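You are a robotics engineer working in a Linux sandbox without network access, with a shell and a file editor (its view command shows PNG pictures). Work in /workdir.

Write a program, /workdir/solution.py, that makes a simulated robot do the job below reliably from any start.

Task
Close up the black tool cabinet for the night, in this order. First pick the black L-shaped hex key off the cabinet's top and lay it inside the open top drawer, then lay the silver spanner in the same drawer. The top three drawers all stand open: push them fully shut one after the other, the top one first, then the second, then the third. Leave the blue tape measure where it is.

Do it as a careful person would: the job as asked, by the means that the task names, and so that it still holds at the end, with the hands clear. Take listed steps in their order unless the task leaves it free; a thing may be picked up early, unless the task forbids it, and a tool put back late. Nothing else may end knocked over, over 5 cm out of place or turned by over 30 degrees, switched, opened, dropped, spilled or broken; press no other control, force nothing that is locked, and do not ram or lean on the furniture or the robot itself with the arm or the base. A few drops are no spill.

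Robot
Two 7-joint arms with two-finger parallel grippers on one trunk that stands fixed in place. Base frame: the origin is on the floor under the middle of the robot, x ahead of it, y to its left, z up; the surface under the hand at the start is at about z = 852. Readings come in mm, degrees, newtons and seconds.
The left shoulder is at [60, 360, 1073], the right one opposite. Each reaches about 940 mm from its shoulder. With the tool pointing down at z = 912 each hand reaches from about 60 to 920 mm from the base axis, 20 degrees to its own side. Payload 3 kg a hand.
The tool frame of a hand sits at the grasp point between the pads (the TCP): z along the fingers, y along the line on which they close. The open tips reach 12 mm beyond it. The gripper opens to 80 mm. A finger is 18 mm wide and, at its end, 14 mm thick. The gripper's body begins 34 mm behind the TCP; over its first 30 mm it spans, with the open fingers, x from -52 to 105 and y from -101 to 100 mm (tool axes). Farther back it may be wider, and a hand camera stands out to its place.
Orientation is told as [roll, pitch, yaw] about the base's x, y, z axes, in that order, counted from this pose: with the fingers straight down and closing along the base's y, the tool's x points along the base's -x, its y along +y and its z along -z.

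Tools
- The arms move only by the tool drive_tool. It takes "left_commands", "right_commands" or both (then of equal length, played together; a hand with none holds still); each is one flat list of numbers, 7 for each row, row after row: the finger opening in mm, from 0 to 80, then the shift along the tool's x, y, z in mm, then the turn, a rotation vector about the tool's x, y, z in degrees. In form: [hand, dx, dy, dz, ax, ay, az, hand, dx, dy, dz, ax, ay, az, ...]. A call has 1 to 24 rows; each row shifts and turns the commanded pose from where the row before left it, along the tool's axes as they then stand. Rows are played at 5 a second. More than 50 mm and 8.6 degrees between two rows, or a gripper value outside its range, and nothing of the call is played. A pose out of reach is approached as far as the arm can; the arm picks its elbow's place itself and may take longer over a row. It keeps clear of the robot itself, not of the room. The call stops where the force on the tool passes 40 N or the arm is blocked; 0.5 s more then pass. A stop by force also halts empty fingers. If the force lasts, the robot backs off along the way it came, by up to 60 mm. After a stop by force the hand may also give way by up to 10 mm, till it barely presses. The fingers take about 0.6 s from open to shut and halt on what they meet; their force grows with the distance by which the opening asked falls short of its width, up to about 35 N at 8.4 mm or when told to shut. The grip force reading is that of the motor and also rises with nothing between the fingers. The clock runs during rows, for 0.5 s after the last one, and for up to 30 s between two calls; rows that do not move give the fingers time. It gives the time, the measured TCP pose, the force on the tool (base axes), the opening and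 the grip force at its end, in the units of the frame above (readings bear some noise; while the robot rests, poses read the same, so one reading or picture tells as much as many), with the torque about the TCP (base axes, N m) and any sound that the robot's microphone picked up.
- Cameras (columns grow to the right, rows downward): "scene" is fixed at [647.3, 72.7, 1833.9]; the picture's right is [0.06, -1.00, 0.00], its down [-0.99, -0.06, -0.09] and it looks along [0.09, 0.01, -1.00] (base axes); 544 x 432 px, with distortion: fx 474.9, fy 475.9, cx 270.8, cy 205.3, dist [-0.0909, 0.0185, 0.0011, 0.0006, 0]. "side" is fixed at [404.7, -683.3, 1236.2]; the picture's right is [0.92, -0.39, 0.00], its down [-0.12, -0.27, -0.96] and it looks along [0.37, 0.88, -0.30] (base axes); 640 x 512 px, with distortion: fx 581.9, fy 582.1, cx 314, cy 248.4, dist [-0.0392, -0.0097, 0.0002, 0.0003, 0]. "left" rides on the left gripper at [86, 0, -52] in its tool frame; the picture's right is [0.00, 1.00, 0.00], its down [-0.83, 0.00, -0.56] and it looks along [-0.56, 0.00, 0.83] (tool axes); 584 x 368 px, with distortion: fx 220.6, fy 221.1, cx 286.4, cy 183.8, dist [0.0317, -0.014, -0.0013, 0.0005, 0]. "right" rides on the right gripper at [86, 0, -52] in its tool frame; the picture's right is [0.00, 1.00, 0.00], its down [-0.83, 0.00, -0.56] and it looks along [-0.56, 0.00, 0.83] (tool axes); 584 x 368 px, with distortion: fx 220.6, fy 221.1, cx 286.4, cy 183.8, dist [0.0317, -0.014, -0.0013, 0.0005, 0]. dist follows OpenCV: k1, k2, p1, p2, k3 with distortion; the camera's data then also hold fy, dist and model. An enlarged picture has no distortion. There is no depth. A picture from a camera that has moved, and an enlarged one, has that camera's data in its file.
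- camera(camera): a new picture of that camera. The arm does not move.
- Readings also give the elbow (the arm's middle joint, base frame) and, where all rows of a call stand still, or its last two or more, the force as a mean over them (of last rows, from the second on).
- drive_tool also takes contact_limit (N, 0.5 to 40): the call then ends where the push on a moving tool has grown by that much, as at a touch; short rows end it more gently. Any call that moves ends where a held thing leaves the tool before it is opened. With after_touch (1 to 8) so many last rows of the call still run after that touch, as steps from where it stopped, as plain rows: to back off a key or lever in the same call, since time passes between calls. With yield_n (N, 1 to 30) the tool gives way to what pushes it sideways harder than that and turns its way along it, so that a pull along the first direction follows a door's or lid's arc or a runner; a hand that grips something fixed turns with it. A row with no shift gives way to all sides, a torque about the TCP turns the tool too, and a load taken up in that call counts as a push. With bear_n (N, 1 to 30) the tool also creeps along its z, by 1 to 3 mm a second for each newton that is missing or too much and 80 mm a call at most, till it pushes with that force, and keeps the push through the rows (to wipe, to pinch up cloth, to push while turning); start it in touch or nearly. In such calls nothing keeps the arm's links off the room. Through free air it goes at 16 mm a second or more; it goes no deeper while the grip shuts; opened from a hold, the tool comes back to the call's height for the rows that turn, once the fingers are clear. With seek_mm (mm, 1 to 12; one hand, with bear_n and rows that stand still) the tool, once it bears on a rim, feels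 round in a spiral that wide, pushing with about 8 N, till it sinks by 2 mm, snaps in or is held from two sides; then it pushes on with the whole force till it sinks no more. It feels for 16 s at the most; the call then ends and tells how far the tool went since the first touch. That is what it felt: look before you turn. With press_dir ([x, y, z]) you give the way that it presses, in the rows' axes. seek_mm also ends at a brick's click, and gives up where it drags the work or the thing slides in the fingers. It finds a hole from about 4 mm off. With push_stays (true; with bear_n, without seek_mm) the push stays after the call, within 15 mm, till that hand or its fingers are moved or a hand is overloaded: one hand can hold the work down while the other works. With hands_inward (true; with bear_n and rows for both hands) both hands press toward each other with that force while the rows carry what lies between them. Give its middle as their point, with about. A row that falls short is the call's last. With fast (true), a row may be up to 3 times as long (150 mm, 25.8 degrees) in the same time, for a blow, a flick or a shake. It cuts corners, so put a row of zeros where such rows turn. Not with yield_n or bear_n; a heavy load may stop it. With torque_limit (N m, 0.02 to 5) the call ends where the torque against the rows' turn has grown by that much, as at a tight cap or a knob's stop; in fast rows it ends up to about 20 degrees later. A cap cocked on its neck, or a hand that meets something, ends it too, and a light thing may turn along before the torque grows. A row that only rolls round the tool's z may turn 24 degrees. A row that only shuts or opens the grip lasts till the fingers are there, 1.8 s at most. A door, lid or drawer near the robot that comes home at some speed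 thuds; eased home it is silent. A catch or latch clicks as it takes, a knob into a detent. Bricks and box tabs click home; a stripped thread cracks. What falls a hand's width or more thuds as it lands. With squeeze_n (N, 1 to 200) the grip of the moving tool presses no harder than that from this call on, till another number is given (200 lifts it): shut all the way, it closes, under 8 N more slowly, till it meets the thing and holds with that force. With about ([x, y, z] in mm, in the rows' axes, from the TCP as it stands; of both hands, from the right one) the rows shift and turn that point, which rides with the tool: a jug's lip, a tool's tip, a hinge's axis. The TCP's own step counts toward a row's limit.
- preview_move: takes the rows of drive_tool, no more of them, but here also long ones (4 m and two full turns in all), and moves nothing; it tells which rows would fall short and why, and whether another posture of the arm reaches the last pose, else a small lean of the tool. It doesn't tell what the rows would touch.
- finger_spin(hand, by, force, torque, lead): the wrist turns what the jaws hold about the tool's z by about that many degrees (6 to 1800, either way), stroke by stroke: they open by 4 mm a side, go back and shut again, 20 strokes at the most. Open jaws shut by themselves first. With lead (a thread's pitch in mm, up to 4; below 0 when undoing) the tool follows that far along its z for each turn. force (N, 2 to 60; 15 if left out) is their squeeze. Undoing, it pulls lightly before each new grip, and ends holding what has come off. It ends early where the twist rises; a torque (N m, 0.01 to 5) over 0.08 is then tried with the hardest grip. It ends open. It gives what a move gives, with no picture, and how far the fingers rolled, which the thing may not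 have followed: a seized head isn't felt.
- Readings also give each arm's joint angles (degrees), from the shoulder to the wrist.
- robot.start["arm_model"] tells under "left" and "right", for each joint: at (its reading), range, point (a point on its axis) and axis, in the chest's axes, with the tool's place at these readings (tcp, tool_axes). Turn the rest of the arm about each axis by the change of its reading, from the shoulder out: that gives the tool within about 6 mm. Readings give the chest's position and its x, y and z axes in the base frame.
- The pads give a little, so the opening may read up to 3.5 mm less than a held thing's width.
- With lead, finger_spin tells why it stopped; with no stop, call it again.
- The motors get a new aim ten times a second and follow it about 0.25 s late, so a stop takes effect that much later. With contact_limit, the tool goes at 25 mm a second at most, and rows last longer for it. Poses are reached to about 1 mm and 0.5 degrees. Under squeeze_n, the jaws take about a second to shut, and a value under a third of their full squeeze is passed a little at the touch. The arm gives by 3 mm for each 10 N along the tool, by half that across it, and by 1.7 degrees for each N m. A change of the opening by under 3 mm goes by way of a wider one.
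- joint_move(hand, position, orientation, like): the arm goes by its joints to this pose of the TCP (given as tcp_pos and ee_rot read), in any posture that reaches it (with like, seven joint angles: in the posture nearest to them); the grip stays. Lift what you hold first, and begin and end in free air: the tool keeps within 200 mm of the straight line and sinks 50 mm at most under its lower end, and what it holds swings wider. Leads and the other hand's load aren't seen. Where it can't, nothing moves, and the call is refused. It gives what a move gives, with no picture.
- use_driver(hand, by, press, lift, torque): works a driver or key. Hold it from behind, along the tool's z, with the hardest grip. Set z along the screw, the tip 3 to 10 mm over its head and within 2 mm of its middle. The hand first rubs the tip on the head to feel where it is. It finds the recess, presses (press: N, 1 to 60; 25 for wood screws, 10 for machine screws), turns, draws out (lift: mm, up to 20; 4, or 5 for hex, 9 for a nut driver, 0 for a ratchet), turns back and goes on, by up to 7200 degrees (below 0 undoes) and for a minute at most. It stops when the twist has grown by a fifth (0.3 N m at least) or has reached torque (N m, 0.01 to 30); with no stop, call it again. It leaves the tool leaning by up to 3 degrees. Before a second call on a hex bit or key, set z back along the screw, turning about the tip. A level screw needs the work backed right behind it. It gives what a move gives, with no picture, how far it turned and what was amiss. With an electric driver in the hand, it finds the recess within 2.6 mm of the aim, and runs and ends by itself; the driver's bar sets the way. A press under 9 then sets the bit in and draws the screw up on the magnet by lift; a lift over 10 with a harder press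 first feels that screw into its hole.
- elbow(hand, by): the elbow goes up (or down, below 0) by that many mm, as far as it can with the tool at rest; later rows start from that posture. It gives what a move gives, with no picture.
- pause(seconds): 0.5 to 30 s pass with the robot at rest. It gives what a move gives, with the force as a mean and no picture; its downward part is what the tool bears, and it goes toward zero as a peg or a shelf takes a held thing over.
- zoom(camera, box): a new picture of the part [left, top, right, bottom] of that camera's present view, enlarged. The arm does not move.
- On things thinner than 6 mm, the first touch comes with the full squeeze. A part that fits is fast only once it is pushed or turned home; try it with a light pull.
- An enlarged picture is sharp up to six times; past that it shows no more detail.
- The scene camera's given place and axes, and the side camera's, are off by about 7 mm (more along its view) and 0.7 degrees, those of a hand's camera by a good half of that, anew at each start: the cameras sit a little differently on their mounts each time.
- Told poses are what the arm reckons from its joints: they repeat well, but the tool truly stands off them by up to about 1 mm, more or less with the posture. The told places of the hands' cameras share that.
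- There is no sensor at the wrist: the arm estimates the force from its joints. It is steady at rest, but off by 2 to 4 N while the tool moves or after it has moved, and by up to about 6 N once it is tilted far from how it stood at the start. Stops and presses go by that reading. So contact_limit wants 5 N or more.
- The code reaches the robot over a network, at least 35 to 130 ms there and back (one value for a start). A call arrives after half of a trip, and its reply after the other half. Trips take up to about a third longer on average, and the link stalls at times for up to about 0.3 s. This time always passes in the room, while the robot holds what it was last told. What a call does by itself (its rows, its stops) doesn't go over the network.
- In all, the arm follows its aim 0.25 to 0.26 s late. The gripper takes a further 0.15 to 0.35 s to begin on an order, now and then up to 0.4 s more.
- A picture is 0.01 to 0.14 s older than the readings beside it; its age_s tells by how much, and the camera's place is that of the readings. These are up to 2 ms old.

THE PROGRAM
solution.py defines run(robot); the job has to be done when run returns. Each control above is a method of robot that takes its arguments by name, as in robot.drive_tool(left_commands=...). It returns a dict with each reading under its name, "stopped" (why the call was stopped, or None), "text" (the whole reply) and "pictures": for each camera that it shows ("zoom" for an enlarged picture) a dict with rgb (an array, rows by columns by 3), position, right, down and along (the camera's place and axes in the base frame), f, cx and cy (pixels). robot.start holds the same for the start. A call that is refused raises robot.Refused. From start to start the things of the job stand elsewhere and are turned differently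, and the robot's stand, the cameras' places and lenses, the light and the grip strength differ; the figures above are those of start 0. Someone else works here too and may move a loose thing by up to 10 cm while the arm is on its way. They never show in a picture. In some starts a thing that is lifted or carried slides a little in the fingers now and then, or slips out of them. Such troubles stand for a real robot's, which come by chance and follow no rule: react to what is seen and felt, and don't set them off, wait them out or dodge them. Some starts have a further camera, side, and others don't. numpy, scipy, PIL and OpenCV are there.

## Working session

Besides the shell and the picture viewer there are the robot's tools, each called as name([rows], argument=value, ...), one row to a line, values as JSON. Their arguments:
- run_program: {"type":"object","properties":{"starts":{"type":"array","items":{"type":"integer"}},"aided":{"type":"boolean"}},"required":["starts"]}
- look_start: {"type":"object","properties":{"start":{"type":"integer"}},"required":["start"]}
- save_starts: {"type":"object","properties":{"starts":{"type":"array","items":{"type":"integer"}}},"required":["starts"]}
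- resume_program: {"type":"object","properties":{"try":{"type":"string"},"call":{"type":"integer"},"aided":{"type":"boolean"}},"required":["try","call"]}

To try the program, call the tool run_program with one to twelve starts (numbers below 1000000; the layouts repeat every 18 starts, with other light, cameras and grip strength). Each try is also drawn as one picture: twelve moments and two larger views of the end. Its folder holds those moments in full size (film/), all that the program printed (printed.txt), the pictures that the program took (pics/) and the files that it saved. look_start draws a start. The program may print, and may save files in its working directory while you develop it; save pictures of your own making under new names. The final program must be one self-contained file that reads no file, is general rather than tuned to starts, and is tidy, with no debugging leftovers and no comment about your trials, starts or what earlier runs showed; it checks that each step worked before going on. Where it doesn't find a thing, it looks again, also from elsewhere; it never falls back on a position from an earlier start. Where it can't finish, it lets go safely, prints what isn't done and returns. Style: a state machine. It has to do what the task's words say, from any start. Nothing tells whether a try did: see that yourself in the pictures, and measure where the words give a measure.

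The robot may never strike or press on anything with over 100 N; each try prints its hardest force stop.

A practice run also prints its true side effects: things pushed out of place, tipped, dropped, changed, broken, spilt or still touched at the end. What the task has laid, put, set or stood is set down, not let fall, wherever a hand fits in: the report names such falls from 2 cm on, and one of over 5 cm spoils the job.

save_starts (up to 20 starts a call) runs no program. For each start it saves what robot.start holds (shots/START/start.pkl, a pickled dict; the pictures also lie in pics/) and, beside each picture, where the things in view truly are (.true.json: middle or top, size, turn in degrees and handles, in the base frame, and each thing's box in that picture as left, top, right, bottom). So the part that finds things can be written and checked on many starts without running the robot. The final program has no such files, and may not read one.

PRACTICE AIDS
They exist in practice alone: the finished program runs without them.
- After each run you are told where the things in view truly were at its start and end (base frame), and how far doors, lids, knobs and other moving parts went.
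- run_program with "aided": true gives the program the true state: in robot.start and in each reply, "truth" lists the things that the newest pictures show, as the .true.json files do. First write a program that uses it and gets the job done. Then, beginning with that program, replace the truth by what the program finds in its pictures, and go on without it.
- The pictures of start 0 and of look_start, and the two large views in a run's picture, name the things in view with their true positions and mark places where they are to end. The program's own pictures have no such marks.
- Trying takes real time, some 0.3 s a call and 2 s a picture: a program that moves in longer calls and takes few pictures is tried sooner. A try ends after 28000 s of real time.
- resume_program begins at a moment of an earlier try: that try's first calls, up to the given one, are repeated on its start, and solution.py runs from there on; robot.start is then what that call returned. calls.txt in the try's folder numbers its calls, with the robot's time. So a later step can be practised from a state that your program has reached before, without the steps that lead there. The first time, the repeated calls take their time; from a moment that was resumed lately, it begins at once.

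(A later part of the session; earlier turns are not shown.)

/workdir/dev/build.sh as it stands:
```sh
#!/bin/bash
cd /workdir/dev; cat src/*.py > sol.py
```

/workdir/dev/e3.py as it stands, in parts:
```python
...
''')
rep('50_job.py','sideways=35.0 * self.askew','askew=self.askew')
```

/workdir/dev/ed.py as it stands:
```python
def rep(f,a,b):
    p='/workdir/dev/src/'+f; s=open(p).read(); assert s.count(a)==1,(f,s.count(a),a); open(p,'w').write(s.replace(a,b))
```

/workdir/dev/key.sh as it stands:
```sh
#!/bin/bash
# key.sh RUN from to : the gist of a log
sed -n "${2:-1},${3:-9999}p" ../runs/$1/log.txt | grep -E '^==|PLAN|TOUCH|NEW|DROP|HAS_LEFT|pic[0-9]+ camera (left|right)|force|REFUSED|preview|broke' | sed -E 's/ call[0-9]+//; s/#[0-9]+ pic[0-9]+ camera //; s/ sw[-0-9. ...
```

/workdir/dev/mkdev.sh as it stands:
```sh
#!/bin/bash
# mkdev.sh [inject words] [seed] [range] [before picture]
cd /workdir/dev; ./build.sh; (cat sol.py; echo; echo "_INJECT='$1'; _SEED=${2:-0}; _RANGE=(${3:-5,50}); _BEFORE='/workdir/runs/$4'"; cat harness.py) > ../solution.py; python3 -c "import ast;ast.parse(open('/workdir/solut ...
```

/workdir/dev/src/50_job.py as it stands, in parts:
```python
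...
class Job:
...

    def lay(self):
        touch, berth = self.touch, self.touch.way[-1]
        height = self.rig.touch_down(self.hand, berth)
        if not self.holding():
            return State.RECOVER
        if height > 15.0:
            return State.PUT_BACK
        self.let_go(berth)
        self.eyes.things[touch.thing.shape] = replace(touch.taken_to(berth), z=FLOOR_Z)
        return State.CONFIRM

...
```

```bash
cd /workdir/dev; ./key.sh 028_start2 1 420 230; grep -n -A14 "== LAY" ../runs/028_start2/log.txt | head -40 | cut -c1-190
```

```text
LOCATE
SURVEY | right key[38 200 954]y-13 ner[243 70 964]y9
SEEK
APPROACH | PLAN pick left [28 199 984 -18 0] open35.0 cost10 -> [-73 160 864 -18 0] n3 0.7s
AIM | left key[30 197 954]y-13 ner[235 67 964]y9 | PLAN pick left [34 195 984 -9 0] open35.0 cost11 -> [-73 160 864 -18 0] n3 0.6s | left key[30 197 954]y-13 ner[236 67 964]y9 | HAS_LEFT True hex key s1.2 [-10 202] 351 z972 err[9.
AIM | left key[30 197 954]y-13 ner[236 67 964]y9 | PLAN pick left [34 196 984 -10 0] open35.0 cost11 -> [-73 160 864 -18 0] n3 0.8s
PINCH | TOUCH -6.2
CARRY
LAY | TOUCH 16.6
PUT_BACK | TOUCH -4.8
AIM | left key[31 198 954]y-10 ner[236 67 964]y9 | PLAN pick left [25 196 984 -187 0] open35.0 cost13 -> [-128 160 864 -192 0] n3 0.5s
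APPROACH | PLAN pick left [25 196 984 -187 0] open35.0 cost13 -> [-128 160 864 -192 0] n3 0.5s
AIM | left key[31 198 954]y-10 ner[236 67 964]y9 | PLAN SLIDE left [31 195 981 -7 0] open0.0 cost40 -> [109 275 981 15 0] n1 2.6s
APPROACH | PLAN SLIDE left [31 195 981 -7 0] open0.0 cost40 -> [109 275 981 15 0] n1 2.5s
AIM | left key[33 198 954]y-10 ner[237 67 964]y9 | PLAN SLIDE left [31 197 981 -10 0] open0.0 cost37 -> [109 275 981 12 0] n1 2.4s
SLIDE | TOUCH 8.9
AIM | left key[41 204 953]y-9 ner[237 67 964]y9
APPROACH | PLAN pick left [56 201 972 -7 0] open35.0 cost11 -> [-73 160 864 -18 0] n3 0.6s
AIM | left key[41 204 953]y-9 ner[236 66 964]y9 | PLAN pick left [42 202 984 -7 0] open35.0 cost11 -> [-73 160 864 -18 0] n3 0.5s | left key[41 204 953]y-9 ner[236 67 964]y9 | HAS_LEFT False hex key s1.5 [-1 208] 353 z972 err[8.1 
PINCH | TOUCH -5.6
CARRY
LAY | TOUCH 18.7
PUT_BACK | TOUCH -5.8
AIM | left key[40 205 953]y-7 ner[236 67 964]y9 | PLAN pick left [37 203 984 -5 0] open35.0 cost11 -> [-73 160 864 -18 0] n3 0.8s | left key[40 205 953]y-7 ner[236 67 964]y9 | HAS_LEFT False hex key s1.6 [-6 207] 355 z972 err[3.9 
PINCH | TOUCH -5.6
CARRY
LAY | TOUCH 17.1
PUT_BACK | TOUCH -6.2
AIM | left key[40 204 953]y-5 ner[236 67 964]y9 | PLAN pick left [48 204 984 -4 0] open35.0 cost9 -> [-70 160 864 -12 0] n3 0.7s | left key[39 204 953]y-5 ner[236 67 964]y9 | HAS_LEFT False hex key s1.5 [82 201] 176 z972 err[18.4 
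PINCH | TOUCH -6.0
CARRY
LAY | TOUCH 17.2
PUT_BACK | TOUCH -6.1
AIM | left key[38 203 953]y-4 ner[236 67 964]y9 | PLAN pick left [28 203 984 -182 0] open35.0 cost13 -> [-128 160 864 -192 0] n3 0.6s
APPROACH | PLAN pick left [28 203 984 -182 0] open35.0 cost13 -> [-128 160 864 -192 0] n3 0.6s
AIM | left key[38 203 953]y-4 ner[236 67 964]y9 | PLAN SLIDE right [32 203 983 13 -20] open0.0 cost51 -> [204 -180 983 -9 -20] n1 5.5s
APPROACH | PLAN SLIDE right [32 203 983 13 -20] open0.0 cost51 -> [204 -180 983 -9 -20] n1 5.6s
AIM | right key[39 203 953]y-4 ner[237 67 964]y9 | PLAN SLIDE right [27 206 983 9 -20] open0.0 cost79 -> [147 -98 983 9 -20] n1 2.4s
SLIDE | TOUCH 8.6
AIM | right key[44 188 953]y-4 ner[236 66 964]y9
SEEK
APPROACH | PLAN pick left [38 190 984 -7 0] open35.0 cost12 -> [-73 160 864 -18 0] n3 0.6s
AIM | left key[44 188 953]y-4 ner[237 66 964]y9 | PLAN pick left [37 190 984 -2 0] open35.0 cost12 -> [-73 160 864 -18 0] n3 0.8s | left key[44 188 953]y-4 ner[237 66 964]y9 | HAS_LEFT False hex key s1.5 [-7 192] -2 z972 err[-0.9 
PINCH | TOUCH -6.6
CARRY
LAY | TOUCH 18.2
PUT_BACK | TOUCH -6.0
AIM | left key[44 192 953]y-2 ner[237 66 964]y9 | PLAN pick left [27 188 984 -182 0] open35.0 cost14 -> [-128 160 864 -192 0] n3 0.6s
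APPROACH | PLAN pick left [27 188 984 -182 0] open35.0 cost14 -> [-128 160 864 -192 0] n3 0.6s
AIM | left key[44 192 953]y-2 ner[237 66 964]y9 | PLAN SLIDE right [31 189 983 13 -20] open0.0 cost51 -> [204 -180 983 -9 -20] n1 5.5s
APPROACH | PLAN SLIDE right [31 189 983 13 -20] open0.0 cost51 -> [204 -180 983 -9 -20] n1 6.0s
AIM | right key[44 191 953]y-2 ner[237 66 964]y9 | PLAN SLIDE right [27 193 983 9 -20] open0.0 cost80 -> [147 -133 983 9 -20] n1 2.8s
SLIDE | TOUCH 8.8
AIM | right key[45 187 953]y-2 ner[237 67 964]y9
SEEK

68:== LAY t244 call51
69-  #52 t248 l 15 p[-73.1 160.0 942.7 -18.3 -0.1] F[-0 -0 -1] g8.1 q[28 21 1 110 0 49 10]   
70-  #53 t251 l 15 p[-73.0 159.0 880.6 -18.2 0.1] F[-1 -1 0] g8.4 q[28 27 1 111 -0 42 10]  stopped in row 15 (left hand): CONTACT 
71-  TOUCH 16.6 F[-1.2 -0.6 -0.1]
72-== PUT_BACK t252 call54
73-  #55 t255 l 12 p[-73.4 159.1 1016.0 -18.2 0.2] F[-0 -0 -2] g8.4 q[28 16 1 106 -1 59 11]   
74-  #56 t258 l 10 p[34.0 196.4 1016.4 -10.1 -0.3] F[1 -0 -2] g8.4 q[23 31 -2 83 1 66 11]   
75-  #57 t260 l 6 p[34.6 195.9 988.5 -10.1 -0.1] F[1 1 0] g8.4 q[23 32 -2 85 1 63 11]   
76-  #58 t263 l 16 p[34.2 195.7 979.2 -10.1 -0.3] F[-1 0 3] g8.4 q[23 33 -2 86 1 61 11]   
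77-  TOUCH -4.8 F[-1.0 -0.0 3.0]
78-  #60 t265 l 1 p[33.9 195.8 979.7 -10.2 0.3] F[-1 -0 3] g8.4 q[23 33 -2 85 1 62 11]   
79-  #61 t267 l 3 p[34.0 196.2 977.8 -10.1 0.6] F[1 -0 -1] g31.2 q[23 33 -1 85 1 63 11]   
80-  #62 t269 l 9 p[34.1 196.5 1076.7 -10.1 0.6] F[1 -0 -0] g31.2 q[23 30 -1 76 1 75 11]   
81-  #63 t271 l 3 p[34.1 196.5 1076.9 -10.1 0.6] F[-0 0 -1] g79.9 q[23 30 -1 76 1 75 11]   
82-== AIM t272 call64
--
158:== LAY t351 call112
159-  #113 t354 l 15 p[-73.1 159.8 942.7 -18.0 0.1] F[-1 -0 -2] g8.1 q[29 21 -0 110 0 49 11]   
160-  #114 t358 l 15 p[-72.8 158.4 882.3 -17.9 0.3] F[1 -1 -0] g8.4 q[29 27 0 110 0 43 11]  stopped in row 15 (left hand): CONTACT 
161-  TOUCH 18.7 F[0.3 -0.6 -0.5]
162-== PUT_BACK t359 call115
163-  #116 t362 l 12 p[-73.6 159.8 1014.6 -17.9 0.2] F[0 0 -2] g8.4 q[28 16 0 106 -0 58 11]   
164-  #117 t365 l 11 p[43.0 201.3 1017.1 -7.0 -0.1] F[-1 -0 -1] g8.4 q[23 32 -3 81 2 67 13]   
165-  #118 t366 l 6 p[42.3 201.8 989.0 -7.0 -0.5] F[2 1 2] g8.4 q[24 33 -3 84 1 63 14]   
166-  #119 t370 l 16 p[41.3 201.8 978.7 -7.0 -0.2] F[-0 0 2] g8.1 q[23 33 -3 84 2 62 14]   
167-  TOUCH -5.8 F[-0.6 -0.4 2.9]
168-  #121 t372 l 1 p[42.3 202.9 978.3 -7.0 0.4] F[-0 -0 2] g8.1 q[23 34 -2 84 2 63 13]   
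169-  #122 t374 l 3 p[42.1 203.1 977.4 -7.0 0.4] F[-0 -1 0] g31.2 q[23 34 -3 84 2 63 13]   
170-  #123 t376 l 9 p[42.8 202.5 1077.2 -7.0 0.3] F[0 -1 -2] g31.2 q[23 30 -2 74 2 75 14]   
171-  #124 t378 l 3 p[42.9 202.3 1076.2 -7.0 0.3] F[1 -1 -0] g80.1 q[23 31 -2 74 1 76 14]   
172-== AIM t379 call125
--
191:== LAY t399 call139
192-  #140 t403 l 15 p[-72.9 159.7 942.4 -17.8 -0.3] F[-1 -2 -2] g8.1 q[27 21 2 110 -1 49 12]   
193-  #141 t407 l 15 p[-72.8 159.8 881.0 -17.7 -0.1] F[1 0 0] g8.4 q[28 27 0 111 -0 42 11]  stopped in row 15 (left hand): CONTACT 
194-  TOUCH 17.1 F[0.5 -0.2 -0.8]
195-== PUT_BACK t408 call142
196-  #143 t411 l 12 p[-73.6 160.5 1015.3 -17.7 0.0] F[0 -0 -2] g8.4 q[28 16 1 106 -0 58 11]   
197-  #144 t413 l 10 p[36.9 201.8 1017.1 -5.1 -0.4] F[-1 -1 -2] g8.4 q[24 30 -3 83 2 66 16]   
198-  #145 t415 l 6 p[38.2 202.9 988.6 -5.1 -0.2] F[0 -0 -0] g8.4 q[24 32 -3 85 2 63 15]   
```

```bash
cd /workdir/dev; python3 - <<'EOF'
from ed import rep
rep('50_job.py','''    def lay(self):
        touch, berth''','''    def lay(self):
        """Let go where it touches the floor; the key does so early if its short leg hangs down."""
        touch, berth''')
rep('50_job.py','if height > 15.0:','if height > 36.0:')
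EOF
./mkdev.sh "resume noshut" 0 "5,50" 027_start2/pics/012_scene; python3 lint.py
```

```text
attrs never read set()
1833 lines; over 120: 0 max 120
```

resume_program(try="027_start2", call=113, aided=true)

```text
start 2: the program ran to its end; ended at 378 s after 131 calls; force stops 0; side effects: none; picture: runs/029_start2/film.png
truly, at the start (base frame, mm): large hex key middle [743.0, 147.0, 965.0], turned -59.0 degrees; top tool cabinet drawer inside top [681.0, -100.0, 852.0], turned -90.0 degrees; spanner middle [916.0, -33.0, 964.0], turned 9.0 degrees; top tool cabinet drawer middle [591.0, -100.0, 872.0], slid to 220.0 (shut 0.0, open 375.0)
truly, at the end (base frame, mm): large hex key middle [597.0, 56.0, 857.0], turned -36.0 degrees; top tool cabinet drawer inside top [681.0, -100.0, 852.0], turned -90.0 degrees; spanner middle [586.0, -100.0, 856.0], turned 43.0 degrees; top tool cabinet drawer middle [591.0, -100.0, 872.0], slid to 219.9 (shut 0.0, open 375.0); second tool cabinet drawer middle [711.0, -100.0, 779.0], slid to 100.0 (shut 0.0, open 375.0); third tool cabinet drawer middle [711.0, -100.0, 685.0], slid to 100.0 (shut 0.0, open 375.0)
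truly, parts that move: top tool cabinet drawer slides from 0 (shut) to 375 (open) mm: 220 at the start, 219.9 to 220 on the way, 219.9 at the end; second tool cabinet drawer slides from 0 (shut) to 375 (open) mm: 100 at the start, 100 to 100 on the way, 100 at the end; third tool cabinet drawer slides from 0 (shut) to 375 (open) mm: 100 at the start, 100 to 100 on the way, 100 at the end
['stopped', 'text', 't', 'left_tcp_pos', 'left_ee_rot', 'left_wrist_force', 'left_mean force', 'left_moment', 'left_finger_gap', 'left_gripper_force', 'left_joint angles', 'left_elbow', 'right_tcp_pos', 'right_ee_rot', 'right_wrist_force', 'right_mean force', 'right_moment', 'right_finger_gap', 'right_gripper_force', 'right_joint angles', 'right_elbow', 'chest position', 'chest axes', 'truth', 'pictures', 'arm_model'] []
Not done: the top drawer isn't shut; the second drawer isn't shut; the third drawer isn't shut.
LOCA SURV SEEK APPR AIM AIM PINC CARR LAY CONF APPR AIM SLID AIM APPR AIM PINC CARR LAY CONF STOP
```

```bash
cd /workdir/dev; ./mkdev.sh "resume noshut" 0 "5,50" 027_start15/pics/012_scene
```

```text
(no output)
```

resume_program(try="027_start15", call=54, aided=true)

```text
start 15: the program ran to its end; ended at 265 s after 111 calls; force stops 0; side effects: none; picture: runs/030_start15/film.png
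truly, at the start (base frame, mm): large hex key middle [792.0, 3.0, 965.0], turned 45.0 degrees; top tool cabinet drawer inside top [731.0, -150.0, 852.0], turned -90.0 degrees; spanner middle [807.0, -385.0, 964.0], turned -96.0 degrees; top tool cabinet drawer middle [641.0, -150.0, 872.0], slid to 220.0 (shut 0.0, open 375.0); second tool cabinet drawer middle [761.0, -150.0, 779.0], slid to 100.0 (shut 0.0, open 375.0); third tool cabinet drawer middle [761.0, -150.0, 685.0], slid to 100.0 (shut 0.0, open 375.0)
truly, at the end (base frame, mm): large hex key middle [596.0, -84.0, 857.0], turned -3.0 degrees; top tool cabinet drawer inside top [731.0, -150.0, 852.0], turned -90.0 degrees; spanner middle [630.0, -353.0, 856.0], turned -137.0 degrees; top tool cabinet drawer middle [641.0, -150.0, 872.0], slid to 220.0 (shut 0.0, open 375.0); second tool cabinet drawer middle [761.0, -150.0, 779.0], slid to 100.0 (shut 0.0, open 375.0); third tool cabinet drawer middle [761.0, -150.0, 685.0], slid to 100.0 (shut 0.0, open 375.0)
truly, parts that move: top tool cabinet drawer slides from 0 (shut) to 375 (open) mm: 220 at the start, 220 to 220 on the way, 220 at the end; second tool cabinet drawer slides from 0 (shut) to 375 (open) mm: 100 at the start, 100 to 100 on the way, 100 at the end; third tool cabinet drawer slides from 0 (shut) to 375 (open) mm: 100 at the start, 100 to 100 on the way, 100 at the end; fourth tool cabinet drawer slides from 0 (shut) to 375 (open) mm: 0 at the start, 0 to 0 on the way, 0 at the end
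['stopped', 'text', 't', 'left_tcp_pos', 'left_ee_rot', 'left_wrist_force', 'left_mean force', 'left_moment', 'left_finger_gap', 'left_gripper_force', 'left_joint angles', 'left_elbow', 'right_tcp_pos', 'right_ee_rot', 'right_wrist_force', 'right_mean force', 'right_moment', 'right_finger_gap', 'right_gripper_force', 'right_joint angles', 'right_elbow', 'chest position', 'chest axes', 'truth', 'pictures', 'arm_model'] []
Not done: the top drawer isn't shut; the second drawer isn't shut; the third drawer isn't shut.
LOCA SURV SEEK APPR AIM AIM APPR AIM APPR AIM PINC CARR LAY CONF APPR AIM PINC CARR LAY CONF STOP
```

```bash
cd /workdir/dev; for r in 022_start66 025_start64; do grep "^_INJECT" ../runs/$r/solution.py; head -3 ../runs/$r/calls.txt; head -4 ../runs/$r/log.txt | cut -c1-120; ls ../runs/$r/pics | head -4; done; grep -n -B3 -A3 camera ../runs/020_start64/calls.txt | sed -n 1,80p | tr '\n' ';' | cut -c1-1500
```

```text
_INJECT='resume noshut'; _SEED=1; _RANGE=(0,0); _BEFORE='/workdir/runs/020_start66/pics/012_scene'
1 2.1 s joint_move
2 3.3 s joint_move
3 4.8 s joint_move
== LOCATE t73 call0
  SEARCH 4.5
  #1 t76 l J p[-138.0 170.7 1120.7 21.2 -4.4] F[-1 -1 -2] g79.5 q[34 3 -3 108 -4 66 52] dq[2 -0 -2 -0 0 -0 -0]  
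  #2 t77 l J p[-182.7 261.6 1136.4 23.2 -3.3] F[-0 0 1] g79.5 q[22 -11 2 122 -2 67 46] dq[-1 0 1 -0 0 0 -0]  
063_left.json
063_left.png
065_scene.json
065_scene.png
_INJECT='resume noshut spanner blind'; _SEED=1; _RANGE=(0,0); _BEFORE='/workdir/runs/020_start64/pics/012_scene'
1 2.5 s joint_move
2 3.7 s joint_move
3 4.8 s joint_move
== LOCATE t200 call0
  SEARCH 5.9
  #1 t203 l J p[-359.7 583.9 1202.9 29.9 -0.0] F[0 -0 1] g79.8 q[-29 -40 -1 136 -0 84 0] dq[1 -0 -1 -0 -0 0 0]  
  #3 t206 r J p[-139.2 -148.6 1123.5 -39.8 -7.9] F[-2 0 0] g79.8 q[21 -6 -2 119 -8 63 62] dq[3 0 -3 -0 -0 0 0]  
159_right.json
159_right.png
161_scene.json
161_scene.png
7-7 10.5 s joint_move;8-8 11.7 s joint_move;9-9 12.8 s pause;10:10 12.9 s camera;11-11 15.0 s joint_move;12-12 16.4 s joint_move;13-13 17.8 s joint_move;14-14 20.0 s joint_move;15-15 21.4 s joint_move;16-16 22.5 s pause;17:17 22.6 s camera;18-18 23.8 s joint_move;19-19 24.9 s pause;20:20 25.0 s camera;21-21 27.4 s joint_move;22-22 29.6 s joint_move;23-23 30.9 s joint_move;--;31-31 43.6 s joint_move;32-32 45.4 s joint_move;33-33 46.5 s pause;34:34 46.6 s camera;35-35 47.7 s preview_move;36-36 50.2 s drive_tool;37-37 52.6 s drive_tool;38-38 53.8 s pause;39:39 53.9 s camera;40-40 55.9 s drive_tool;41-41 57.7 s drive_tool;42-42 58.8 s pause;43:43 58.9 s camera;44-44 63.0 s joint_move;45-45 64.2 s pause;46:46 64.2 s camera;47-47 65.3 s preview_move;48-48 67.8 s drive_tool;49-49 70.2 s drive_tool;50-50 71.3 s pause;51:51 71.4 s camera;52-52 72.8 s drive_tool;53-53 75.6 s drive_tool;54-54 76.7 s pause;--;67-67 101.1 s drive_tool;68-68 102.9 s drive_tool;69-69 104.0 s pause;70:70 104.1 s camera;71-71 108.2 s joint_move;72-72 109.6 s joint_move;73-73 111.5 s joint_move;--;82-82 125.4 s joint_move;83-83 127.3 s joint_move;84-84 128.4 s pause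;85:85 128.5 s camera;86-86 130.9 s preview_move;87-87 133.1 s drive_tool;88-88 135.5 s drive_tool;--;96-96 152.8 s drive_tool;97-97 154.8 s drive_tool;98-98 156.0 s pause;99:99 156.1 s camera;100-100 159.4 s joint_move;101-101 160.9 s joint_move;102-102 162.2 s joint_move;--;107-107 169.8 s joint_move;108-108 171.2 s joint_move;109-109 172.4 s paus
```

```bash
cd /workdir/dev; sed -n 58,64p ../runs/020_start66/calls.txt; echo; sed -n 154,160p ../runs/020_start64/calls.txt; ./mkdev.sh "resume noshut" 0 "5,50" 020_start66/pics/012_scene
```

```text
58 82.7 s zoom
59 83.9 s zoom
60 86.6 s joint_move
61 87.9 s joint_move
62 89.1 s joint_move
63 90.4 s joint_move
64 91.8 s joint_move

154 243.2 s joint_move
155 244.4 s joint_move
156 245.6 s joint_move
157 247.0 s joint_move
158 248.4 s joint_move
159 249.8 s joint_move
160 250.9 s pause
```

```bash
cd /workdir/dev; sed -n 44,57p ../runs/020_start66/calls.txt | tr '\n' ';'; echo; sed -n 120,135p ../runs/020_start64/calls.txt | tr '\n' ';'; echo; sed -n 50,55p ../runs/022_start66/calls.txt | tr '\n' ';'; echo; sed -n 124,131p ../runs/025_start64/calls.txt | tr '\n' ';'
```

```text
44 62.6 s joint_move;45 64.7 s joint_move;46 66.3 s drive_tool;47 68.7 s drive_tool;48 70.8 s drive_tool;49 71.9 s pause;50 72.0 s camera;51 74.5 s joint_move;52 75.7 s joint_move;53 77.7 s joint_move;54 79.0 s joint_move;55 80.2 s joint_move;56 81.5 s joint_move;57 82.6 s pause;
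120 186.7 s pause;121 188.1 s drive_tool;122 190.0 s joint_move;123 191.4 s joint_move;124 193.0 s drive_tool;125 195.4 s drive_tool;126 197.4 s drive_tool;127 198.5 s pause;128 198.6 s camera;129 203.5 s joint_move;130 205.1 s joint_move;131 206.2 s pause;132 206.3 s camera;133 208.3 s preview_move;134 210.1 s drive_tool;135 212.5 s drive_tool;
50 72.0 s camera;51 73.1 s pause;52 73.3 s camera;53 75.7 s joint_move;54 77.0 s joint_move;55 78.4 s joint_move;
124 193.0 s drive_tool;125 195.4 s drive_tool;126 197.4 s drive_tool;127 198.5 s pause;128 198.6 s camera;129 199.7 s pause;130 199.8 s camera;131 203.2 s joint_move;
```

resume_program(try="020_start66", call=50, aided=true)

```text
start 66: the program ran to its end; ended at 279 s after 135 calls; force stops 0; side effects: none; picture: runs/031_start66/film.png
truly, at the start (base frame, mm): large hex key middle [801.0, 18.0, 965.0], turned 43.0 degrees; top tool cabinet drawer inside top [681.0, -100.0, 852.0], turned -90.0 degrees; spanner middle [824.0, -287.0, 964.0], turned 78.0 degrees; top tool cabinet drawer middle [591.0, -100.0, 872.0], slid to 220.0 (shut 0.0, open 375.0); second tool cabinet drawer middle [711.0, -100.0, 779.0], slid to 100.0 (shut 0.0, open 375.0); tape measure middle [930.0, -197.0, 993.0], turned 180.0 degrees
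truly, at the end (base frame, mm): large hex key middle [609.0, 3.0, 857.0], turned 168.0 degrees; top tool cabinet drawer inside top [681.0, -100.0, 852.0], turned -90.0 degrees; spanner middle [581.0, -180.0, 856.0], turned 42.0 degrees; top tool cabinet drawer middle [591.0, -100.0, 872.0], slid to 220.0 (shut 0.0, open 375.0); second tool cabinet drawer middle [711.0, -100.0, 779.0], slid to 100.0 (shut 0.0, open 375.0); third tool cabinet drawer middle [711.0, -100.0, 685.0], slid to 100.0 (shut 0.0, open 375.0)
truly, parts that move: top tool cabinet drawer slides from 0 (shut) to 375 (open) mm: 220 at the start, 220 to 220 on the way, 220 at the end; second tool cabinet drawer slides from 0 (shut) to 375 (open) mm: 100 at the start, 100 to 100 on the way, 100 at the end; third tool cabinet drawer slides from 0 (shut) to 375 (open) mm: 100 at the start, 100 to 100 on the way, 100 at the end
['stopped', 'text', 't', 'left_tcp_pos', 'left_ee_rot', 'left_wrist_force', 'left_moment', 'left_finger_gap', 'left_gripper_force', 'left_joint angles', 'left_elbow', 'right_tcp_pos', 'right_ee_rot', 'right_wrist_force', 'right_moment', 'right_finger_gap', 'right_gripper_force', 'right_joint angles', 'right_elbow', 'chest position', 'chest axes', 'taken', 'truth', 'pictures', 'arm_model'] ['left']
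Not done: the top drawer isn't shut; the second drawer isn't shut; the third drawer isn't shut.
LOCA SURV SEEK APPR AIM SLID AIM APPR AIM PINC CARR LAY CONF APPR AIM AIM APPR AIM PINC CARR LAY CONF STOP
```

```bash
cd /workdir/dev; ./mkdev.sh "resume noshut spanner" 0 "5,50" 020_start64/pics/012_scene
```

```text
(no output)
```

resume_program(try="020_start64", call=128, aided=true)

```text
start 64: the program ran to its end; ended at 439 s after 161 calls; force stops 0; side effects: none; picture: runs/032_start64/film.png
truly, at the start (base frame, mm): large hex key middle [855.0, 196.0, 965.0], turned -167.0 degrees; top tool cabinet drawer inside top [731.0, -50.0, 852.0], turned -90.0 degrees; spanner middle [900.0, -57.0, 964.0], turned -57.0 degrees; top tool cabinet drawer middle [641.0, -50.0, 872.0], slid to 220.0 (shut 0.0, open 375.0); second tool cabinet drawer middle [761.0, -50.0, 779.0], slid to 100.0 (shut 0.0, open 375.0); third tool cabinet drawer middle [761.0, -50.0, 685.0], slid to 100.0 (shut 0.0, open 375.0); tape measure middle [980.0, 147.0, 993.0], turned 180.0 degrees
truly, at the end (base frame, mm): large hex key middle [575.0, 95.0, 857.0], turned 162.0 degrees; top tool cabinet drawer inside top [654.0, -50.0, 852.0], turned -90.0 degrees; spanner middle [591.0, -47.0, 856.0], turned 41.0 degrees; top tool cabinet drawer middle [564.0, -50.0, 872.0], slid to 296.9 (shut 0.0, open 375.0); second tool cabinet drawer middle [761.0, -50.0, 779.0], slid to 100.0 (shut 0.0, open 375.0); third tool cabinet drawer middle [761.0, -50.0, 685.0], slid to 100.0 (shut 0.0, open 375.0)
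truly, parts that move: top tool cabinet drawer slides from 0 (shut) to 375 (open) mm: 220 at the start, 219.4 to 297 on the way, 296.9 at the end; second tool cabinet drawer slides from 0 (shut) to 375 (open) mm: 100 at the start, 100 to 100 on the way, 100 at the end; third tool cabinet drawer slides from 0 (shut) to 375 (open) mm: 100 at the start, 100 to 100 on the way, 100 at the end; fourth tool cabinet drawer slides from 0 (shut) to 375 (open) mm: 0 at the start, 0 to 0 on the way, 0 at the end
['stopped', 'text', 't', 'left_tcp_pos', 'left_ee_rot', 'left_wrist_force', 'left_moment', 'left_finger_gap', 'left_gripper_force', 'left_joint angles', 'left_elbow', 'right_tcp_pos', 'right_ee_rot', 'right_wrist_force', 'right_moment', 'right_finger_gap', 'right_gripper_force', 'right_joint angles', 'right_elbow', 'chest position', 'chest axes', 'taken', 'truth', 'pictures', 'arm_model'] ['right']
Not done: the top drawer isn't shut; the second drawer isn't shut; the third drawer isn't shut.
LOCA SURV SURV SEEK APPR AIM SLID AIM APPR AIM AIM PINC AIM APPR WIDE SEEK APPR AIM SLID AIM APPR AIM PINC CARR LAY CONF STOP
```

```bash
cd /workdir/dev; cp -r src src_v23; ./mkdev.sh "rain noshut" 311 "-70,90,3"
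```

```text
(no output)
```

run_program(starts=[0,4,6,10,12,17,20,21], aided=true)

```text
start 0: the program ran to its end; ended at 558 s after 358 calls; force stops 0; side effects: none; picture: runs/033_start0/film.png
truly, at the start (base frame, mm): large hex key middle [691.0, 276.0, 965.0], turned -129.0 degrees; top tool cabinet drawer inside top [764.0, 57.0, 852.0], turned -45.0 degrees; spanner middle [897.0, 154.0, 964.0], turned 87.0 degrees; top tool cabinet drawer middle [701.0, -6.0, 872.0], slid to 220.0 (shut 0.0, open 375.0); second tool cabinet drawer middle [786.0, 79.0, 779.0], slid to 100.0 (shut 0.0, open 375.0); third tool cabinet drawer middle [786.0, 79.0, 685.0], slid to 100.0 (shut 0.0, open 375.0); tape measure middle [803.0, 371.0, 993.0], turned -135.0 degrees
truly, at the end (base frame, mm): large hex key middle [606.0, 43.0, 857.0], turned -129.0 degrees; top tool cabinet drawer inside top [707.0, 0.0, 852.0], turned -45.0 degrees; spanner middle [745.0, -128.0, 856.0], turned 178.0 degrees; top tool cabinet drawer middle [644.0, -63.0, 872.0], slid to 300.8 (shut 0.0, open 375.0); second tool cabinet drawer middle [786.0, 79.0, 779.0], slid to 100.0 (shut 0.0, open 375.0); third tool cabinet drawer middle [786.0, 79.0, 685.0], slid to 100.0 (shut 0.0, open 375.0); lid middle [286.0, 753.0, 1186.0], turned -45.0 degrees; hand cleaner tub middle [286.0, 753.0, 1142.0], turned -45.0 degrees
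truly, parts that move: top tool cabinet drawer slides from 0 (shut) to 375 (open) mm: 220 at the start, 220 to 300.8 on the way, 300.8 at the end; second tool cabinet drawer slides from 0 (shut) to 375 (open) mm: 100 at the start, 100 to 100 on the way, 100 at the end; third tool cabinet drawer slides from 0 (shut) to 375 (open) mm: 100 at the start, 100 to 100 on the way, 100 at the end; fourth tool cabinet drawer slides from 0 (shut) to 375 (open) mm: 0 at the start, 0 to 0 on the way, 0 at the end
Not done: the top drawer isn't shut; the second drawer isn't shut; the third drawer isn't shut.
LOCA SURV SEEK APPR AIM PINC CARR RECO APPR AIM PINC CARR RECO APPR AIM AIM PINC CARR RECO APPR WIDE SEEK APPR AIM PINC CARR LAY CONF APPR AIM SLID AIM APPR AIM PINC CARR RECO SEEK APPR AIM AIM APPR AIM PINC CARR RECO SEEK APPR AIM PINC CARR RECO APPR AIM SLID AIM APPR AIM PINC CARR LAY CONF STOP

start 4: the program ran to its end; ended at 640 s after 427 calls; force stops 1, the hardest at 40 N; side effects: none; picture: runs/033_start4/film.png
truly, at the start (base frame, mm): large hex key middle [770.0, 107.0, 965.0], turned 108.0 degrees; top tool cabinet drawer inside top [681.0, 0.0, 852.0], turned -90.0 degrees; spanner middle [876.0, -46.0, 964.0], turned -33.0 degrees; top tool cabinet drawer middle [591.0, 0.0, 872.0], slid to 220.0 (shut 0.0, open 375.0); tape measure middle [901.0, 50.0, 993.0], turned 180.0 degrees
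truly, at the end (base frame, mm): large hex key middle [603.0, 136.0, 857.0], turned 18.0 degrees; top tool cabinet drawer inside top [681.0, 0.0, 852.0], turned -90.0 degrees; spanner middle [561.0, -209.0, 856.0], turned 43.0 degrees; top tool cabinet drawer middle [591.0, 0.0, 872.0], slid to 219.9 (shut 0.0, open 375.0); second tool cabinet drawer middle [711.0, 0.0, 779.0], slid to 100.0 (shut 0.0, open 375.0); third tool cabinet drawer middle [711.0, 0.0, 685.0], slid to 100.0 (shut 0.0, open 375.0)
truly, parts that move: top tool cabinet drawer slides from 0 (shut) to 375 (open) mm: 220 at the start, 219.9 to 220 on the way, 219.9 at the end; second tool cabinet drawer slides from 0 (shut) to 375 (open) mm: 100 at the start, 100 to 100 on the way, 100 at the end; third tool cabinet drawer slides from 0 (shut) to 375 (open) mm: 100 at the start, 100 to 100 on the way, 100 at the end
Not done: the top drawer isn't shut; the second drawer isn't shut; the third drawer isn't shut.
LOCA SURV SURV SEEK APPR AIM AIM APPR AIM PINC CARR RECO APPR AIM PINC CARR RECO APPR AIM PINC CARR RECO SEEK APPR AIM PINC CARR LAY CONF APPR AIM SLID AIM APPR AIM PINC CARR RECO APPR AIM PINC CARR RECO APPR AIM PINC CARR RECO APPR AIM SLID AIM SEEK APPR AIM PINC CARR RECO APPR AIM PINC AIM APPR AIM SLID AIM APPR AIM PINC CARR LAY CONF STOP

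start 6: the program ran to its end; ended at 680 s after 407 calls; force stops 0; side effects: none; picture: runs/033_start6/film.png
truly, at the start (base frame, mm): large hex key middle [628.0, 460.0, 965.0], turned -156.0 degrees; top tool cabinet drawer inside top [623.0, 340.0, 852.0], turned -45.0 degrees; spanner middle [801.0, 405.0, 964.0], turned 12.0 degrees; top tool cabinet drawer middle [559.0, 277.0, 872.0], slid to 220.0 (shut 0.0, open 375.0); second tool cabinet drawer middle [644.0, 362.0, 779.0], slid to 100.0 (shut 0.0, open 375.0); third tool cabinet drawer middle [644.0, 362.0, 685.0], slid to 100.0 (shut 0.0, open 375.0)
truly, at the end (base frame, mm): large hex key middle [341.0, 294.0, 857.0], turned 147.0 degrees; top tool cabinet drawer inside top [566.0, 284.0, 852.0], turned -45.0 degrees; spanner middle [555.0, 196.0, 856.0], turned -81.0 degrees; top tool cabinet drawer middle [503.0, 220.0, 872.0], slid to 299.9 (shut 0.0, open 375.0); second tool cabinet drawer middle [644.0, 362.0, 779.0], slid to 100.0 (shut 0.0, open 375.0); third tool cabinet drawer middle [644.0, 362.0, 685.0], slid to 100.0 (shut 0.0, open 375.0); tool clamp switch middle [407.0, -888.0, 1093.0], turned to 0.0 degrees (shut 0.0, open 100.0); press main switch middle [407.0, -888.0, 975.0], turned to 90.0 degrees (shut 0.0, open 90.0); back gauge switch middle [331.0, -963.0, 1093.0], turned to 0.0 degrees (shut 0.0, open 90.0)
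truly, parts that move: top tool cabinet drawer slides from 0 (shut) to 375 (open) mm: 220 at the start, 219.9 to 299.9 on the way, 299.9 at the end; second tool cabinet drawer slides from 0 (shut) to 375 (open) mm: 100 at the start, 100 to 100 on the way, 100 at the end; third tool cabinet drawer slides from 0 (shut) to 375 (open) mm: 100 at the start, 100 to 100 on the way, 100 at the end; tool clamp switch turns from 0 (shut) to 100 (open) degrees: 0 at the start, 0 to 0 on the way, 0 at the end; press main switch turns from 0 (shut) to 90 (open) degrees: 90 at the start, 90 to 90 on the way, 90 at the end; back gauge switch turns from 0 (shut) to 90 (open) degrees: 0 at the start, 0 to 0 on the way, 0 at the end
Not done: the top drawer isn't shut; the second drawer isn't shut; the third drawer isn't shut.
LOCA SURV SEEK APPR AIM PINC CARR RECO SEEK APPR AIM PINC CARR RECO APPR AIM PINC CARR RECO APPR AIM PINC CARR RECO APPR AIM PINC CARR LAY CONF APPR AIM PINC CARR RECO APPR AIM APPR AIM APPR AIM SLID AIM APPR AIM SLID AIM APPR AIM PINC CARR RECO APPR AIM SLID AIM APPR AIM SLID AIM APPR AIM APPR WIDE SEEK APPR AIM PINC CARR LAY CONF STOP

start 10: the program ran to its end; ended at 472 s after 320 calls; force stops 0; side effects: none; picture: runs/033_start10/film.png
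truly, at the start (base frame, mm): large hex key middle [855.0, 196.0, 965.0], turned -167.0 degrees; top tool cabinet drawer inside top [731.0, -50.0, 852.0], turned -90.0 degrees; spanner middle [900.0, -57.0, 964.0], turned -57.0 degrees; top tool cabinet drawer middle [641.0, -50.0, 872.0], slid to 220.0 (shut 0.0, open 375.0); second tool cabinet drawer middle [761.0, -50.0, 779.0], slid to 100.0 (shut 0.0, open 375.0); third tool cabinet drawer middle [761.0, -50.0, 685.0], slid to 100.0 (shut 0.0, open 375.0)
truly, at the end (base frame, mm): large hex key middle [607.0, -111.0, 857.0], turned -161.0 degrees; top tool cabinet drawer inside top [731.0, -50.0, 852.0], turned -90.0 degrees; spanner middle [630.0, -4.0, 856.0], turned -35.0 degrees; top tool cabinet drawer middle [641.0, -50.0, 872.0], slid to 220.0 (shut 0.0, open 375.0); second tool cabinet drawer middle [761.0, -50.0, 779.0], slid to 100.0 (shut 0.0, open 375.0); third tool cabinet drawer middle [761.0, -50.0, 685.0], slid to 100.0 (shut 0.0, open 375.0)
truly, parts that move: top tool cabinet drawer slides from 0 (shut) to 375 (open) mm: 220 at the start, 219.9 to 220 on the way, 220 at the end; second tool cabinet drawer slides from 0 (shut) to 375 (open) mm: 100 at the start, 100 to 100 on the way, 100 at the end; third tool cabinet drawer slides from 0 (shut) to 375 (open) mm: 100 at the start, 100 to 100 on the way, 100 at the end
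Not done: the top drawer isn't shut; the second drawer isn't shut; the third drawer isn't shut.
LOCA SURV SEEK APPR AIM PINC CARR RECO SEEK APPR AIM PINC CARR RECO APPR AIM PINC CARR RECO APPR AIM PINC CARR RECO APPR AIM SLID AIM APPR AIM PINC CARR LAY CONF APPR AIM SLID AIM APPR AIM PINC CARR RECO APPR AIM PINC CARR RECO APPR AIM SLID AIM APPR AIM PINC CARR LAY CONF STOP

start 12: the program ran to its end; ended at 567 s after 363 calls; force stops 0; side effects: none; picture: runs/033_start12/film.png
truly, at the start (base frame, mm): large hex key middle [801.0, 18.0, 965.0], turned 43.0 degrees; top tool cabinet drawer inside top [681.0, -100.0, 852.0], turned -90.0 degrees; spanner middle [824.0, -287.0, 964.0], turned 78.0 degrees; top tool cabinet drawer middle [591.0, -100.0, 872.0], slid to 220.0 (shut 0.0, open 375.0); second tool cabinet drawer middle [711.0, -100.0, 779.0], slid to 100.0 (shut 0.0, open 375.0); third tool cabinet drawer middle [711.0, -100.0, 685.0], slid to 100.0 (shut 0.0, open 375.0)
truly, at the end (base frame, mm): large hex key middle [535.0, -79.0, 857.0], turned 19.0 degrees; top tool cabinet drawer inside top [602.0, -100.0, 852.0], turned -90.0 degrees; spanner middle [541.0, -189.0, 856.0], turned 90.0 degrees; top tool cabinet drawer middle [512.0, -100.0, 872.0], slid to 299.2 (shut 0.0, open 375.0); second tool cabinet drawer middle [711.0, -100.0, 779.0], slid to 100.0 (shut 0.0, open 375.0); third tool cabinet drawer middle [711.0, -100.0, 685.0], slid to 100.0 (shut 0.0, open 375.0)
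truly, parts that move: top tool cabinet drawer slides from 0 (shut) to 375 (open) mm: 220 at the start, 220 to 299.2 on the way, 299.2 at the end; second tool cabinet drawer slides from 0 (shut) to 375 (open) mm: 100 at the start, 100 to 100 on the way, 100 at the end; third tool cabinet drawer slides from 0 (shut) to 375 (open) mm: 100 at the start, 100 to 100 on the way, 100 at the end
Not done: the top drawer isn't shut; the second drawer isn't shut; the third drawer isn't shut.
LOCA SURV SEEK APPR AIM PINC CARR RECO APPR AIM PINC CARR RECO APPR AIM PINC CARR RECO APPR AIM PINC CARR LAY CONF APPR AIM PINC CARR RECO APPR AIM SLID AIM APPR AIM SLID AIM APPR AIM SLID AIM APPR AIM SLID AIM APPR AIM PINC CARR RECO APPR AIM APPR WIDE SEEK APPR AIM PINC CARR LAY CONF STOP

start 17: the program ran to its end; ended at 452 s after 294 calls; force stops 3, the hardest at 49 N; side effects: none; picture: runs/033_start17/film.png
truly, at the start (base frame, mm): large hex key middle [808.0, -348.0, 965.0], turned 24.0 degrees; top tool cabinet drawer inside top [623.0, -340.0, 852.0], turned -135.0 degrees; spanner middle [696.0, -588.0, 964.0], turned -56.0 degrees; top tool cabinet drawer middle [559.0, -277.0, 872.0], slid to 220.0 (shut 0.0, open 375.0); second tool cabinet drawer middle [644.0, -361.0, 779.0], slid to 100.0 (shut 0.0, open 375.0); third tool cabinet drawer middle [644.0, -361.0, 685.0], slid to 100.0 (shut 0.0, open 375.0)
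truly, at the end (base frame, mm): large hex key middle [432.0, -222.0, 857.0], turned 117.0 degrees; top tool cabinet drawer inside top [568.0, -285.0, 852.0], turned -135.0 degrees; spanner middle [738.0, -229.0, 972.0], turned -120.0 degrees; top tool cabinet drawer middle [504.0, -221.0, 872.0], slid to 298.4 (shut 0.0, open 375.0); second tool cabinet drawer middle [644.0, -361.0, 779.0], slid to 100.0 (shut 0.0, open 375.0); third tool cabinet drawer middle [644.0, -361.0, 685.0], slid to 100.0 (shut 0.0, open 375.0)
truly, parts that move: top tool cabinet drawer slides from 0 (shut) to 375 (open) mm: 220 at the start, 219.9 to 298.5 on the way, 298.4 at the end; second tool cabinet drawer slides from 0 (shut) to 375 (open) mm: 100 at the start, 100 to 100 on the way, 100 at the end; third tool cabinet drawer slides from 0 (shut) to 375 (open) mm: 100 at the start, 100 to 100 on the way, 100 at the end; fourth tool cabinet drawer slides from 0 (shut) to 375 (open) mm: 0 at the start, 0 to 0 on the way, 0 at the end
Not done: the spanner isn't laid in the drawer; the top drawer isn't shut; the second drawer isn't shut; the third drawer isn't shut.
LOCA SURV SEEK APPR AIM PINC CARR RECO APPR AIM PINC CARR LAY CONF APPR AIM SLID AIM APPR AIM PINC CARR RECO APPR AIM PINC CARR RECO SEEK APPR WIDE SEEK APPR AIM SLID AIM APPR AIM PINC CARR RECO SEEK APPR AIM PINC CARR PUT_ GIVE PUT_

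start 20: the program ran to its end; ended at 811 s after 515 calls; force stops 0; side effects: none; picture: runs/033_start20/film.png
truly, at the start (base frame, mm): large hex key middle [743.0, 147.0, 965.0], turned -59.0 degrees; top tool cabinet drawer inside top [681.0, -100.0, 852.0], turned -90.0 degrees; spanner middle [916.0, -33.0, 964.0], turned 9.0 degrees; top tool cabinet drawer middle [591.0, -100.0, 872.0], slid to 220.0 (shut 0.0, open 375.0); second tool cabinet drawer middle [711.0, -100.0, 779.0], slid to 100.0 (shut 0.0, open 375.0); third tool cabinet drawer middle [711.0, -100.0, 685.0], slid to 100.0 (shut 0.0, open 375.0)
truly, at the end (base frame, mm): large hex key middle [513.0, -104.0, 857.0], turned 168.0 degrees; top tool cabinet drawer inside top [602.0, -100.0, 852.0], turned -90.0 degrees; spanner middle [550.0, -25.0, 856.0], turned 144.0 degrees; top tool cabinet drawer middle [512.0, -100.0, 872.0], slid to 299.2 (shut 0.0, open 375.0); second tool cabinet drawer middle [711.0, -100.0, 779.0], slid to 100.0 (shut 0.0, open 375.0); third tool cabinet drawer middle [711.0, -100.0, 685.0], slid to 100.0 (shut 0.0, open 375.0)
truly, parts that move: top tool cabinet drawer slides from 0 (shut) to 375 (open) mm: 220 at the start, 219.9 to 299.2 on the way, 299.2 at the end; second tool cabinet drawer slides from 0 (shut) to 375 (open) mm: 100 at the start, 100 to 100 on the way, 100 at the end; third tool cabinet drawer slides from 0 (shut) to 375 (open) mm: 100 at the start, 100 to 100 on the way, 100 at the end
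Not done: the top drawer isn't shut; the second drawer isn't shut; the third drawer isn't shut.
LOCA SURV SEEK APPR AIM PINC CARR RECO APPR AIM SLID AIM SEEK APPR AIM SLID AIM APPR AIM SLID AIM APPR AIM PINC CARR LAY CONF APPR AIM SLID AIM APPR AIM PINC CARR RECO APPR AIM SLID AIM APPR AIM SLID AIM APPR AIM SLID AIM APPR AIM SLID AIM APPR AIM APPR AIM SLID AIM APPR AIM PINC CARR RECO APPR AIM PINC CARR RECO APPR WIDE SEEK APPR AIM PINC CARR LAY CONF STOP

start 21: the program ran to its end; ended at 445 s after 280 calls; force stops 0; side effects: none; picture: runs/033_start21/film.png
truly, at the start (base frame, mm): large hex key middle [918.0, 264.0, 965.0], turned 133.0 degrees; top tool cabinet drawer inside top [781.0, 0.0, 852.0], turned -90.0 degrees; spanner middle [857.0, -38.0, 964.0], turned 112.0 degrees; top tool cabinet drawer middle [691.0, 0.0, 872.0], slid to 220.0 (shut 0.0, open 375.0); second tool cabinet drawer middle [811.0, 0.0, 779.0], slid to 100.0 (shut 0.0, open 375.0); third tool cabinet drawer middle [811.0, 0.0, 685.0], slid to 100.0 (shut 0.0, open 375.0)
truly, at the end (base frame, mm): large hex key middle [621.0, -15.0, 857.0], turned 162.0 degrees; top tool cabinet drawer inside top [701.0, 0.0, 852.0], turned -90.0 degrees; spanner middle [640.0, 149.0, 856.0], turned 83.0 degrees; top tool cabinet drawer middle [612.0, 0.0, 872.0], slid to 299.6 (shut 0.0, open 375.0); second tool cabinet drawer middle [811.0, 0.0, 779.0], slid to 100.0 (shut 0.0, open 375.0); third tool cabinet drawer middle [811.0, 0.0, 685.0], slid to 100.0 (shut 0.0, open 375.0)
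truly, parts that move: top tool cabinet drawer slides from 0 (shut) to 375 (open) mm: 220 at the start, 220 to 299.6 on the way, 299.6 at the end; second tool cabinet drawer slides from 0 (shut) to 375 (open) mm: 100 at the start, 100 to 100 on the way, 100 at the end; third tool cabinet drawer slides from 0 (shut) to 375 (open) mm: 100 at the start, 100 to 100 on the way, 100 at the end
Not done: the top drawer isn't shut; the second drawer isn't shut; the third drawer isn't shut.
LOCA SURV SEEK APPR AIM SLID AIM APPR AIM PINC CARR RECO APPR AIM PINC CARR LAY CONF APPR AIM SLID AIM APPR AIM SLID AIM APPR AIM SLID AIM APPR AIM PINC CARR RECO APPR AIM SLID AIM APPR AIM APPR WIDE SEEK APPR AIM PINC CARR LAY CONF STOP
```

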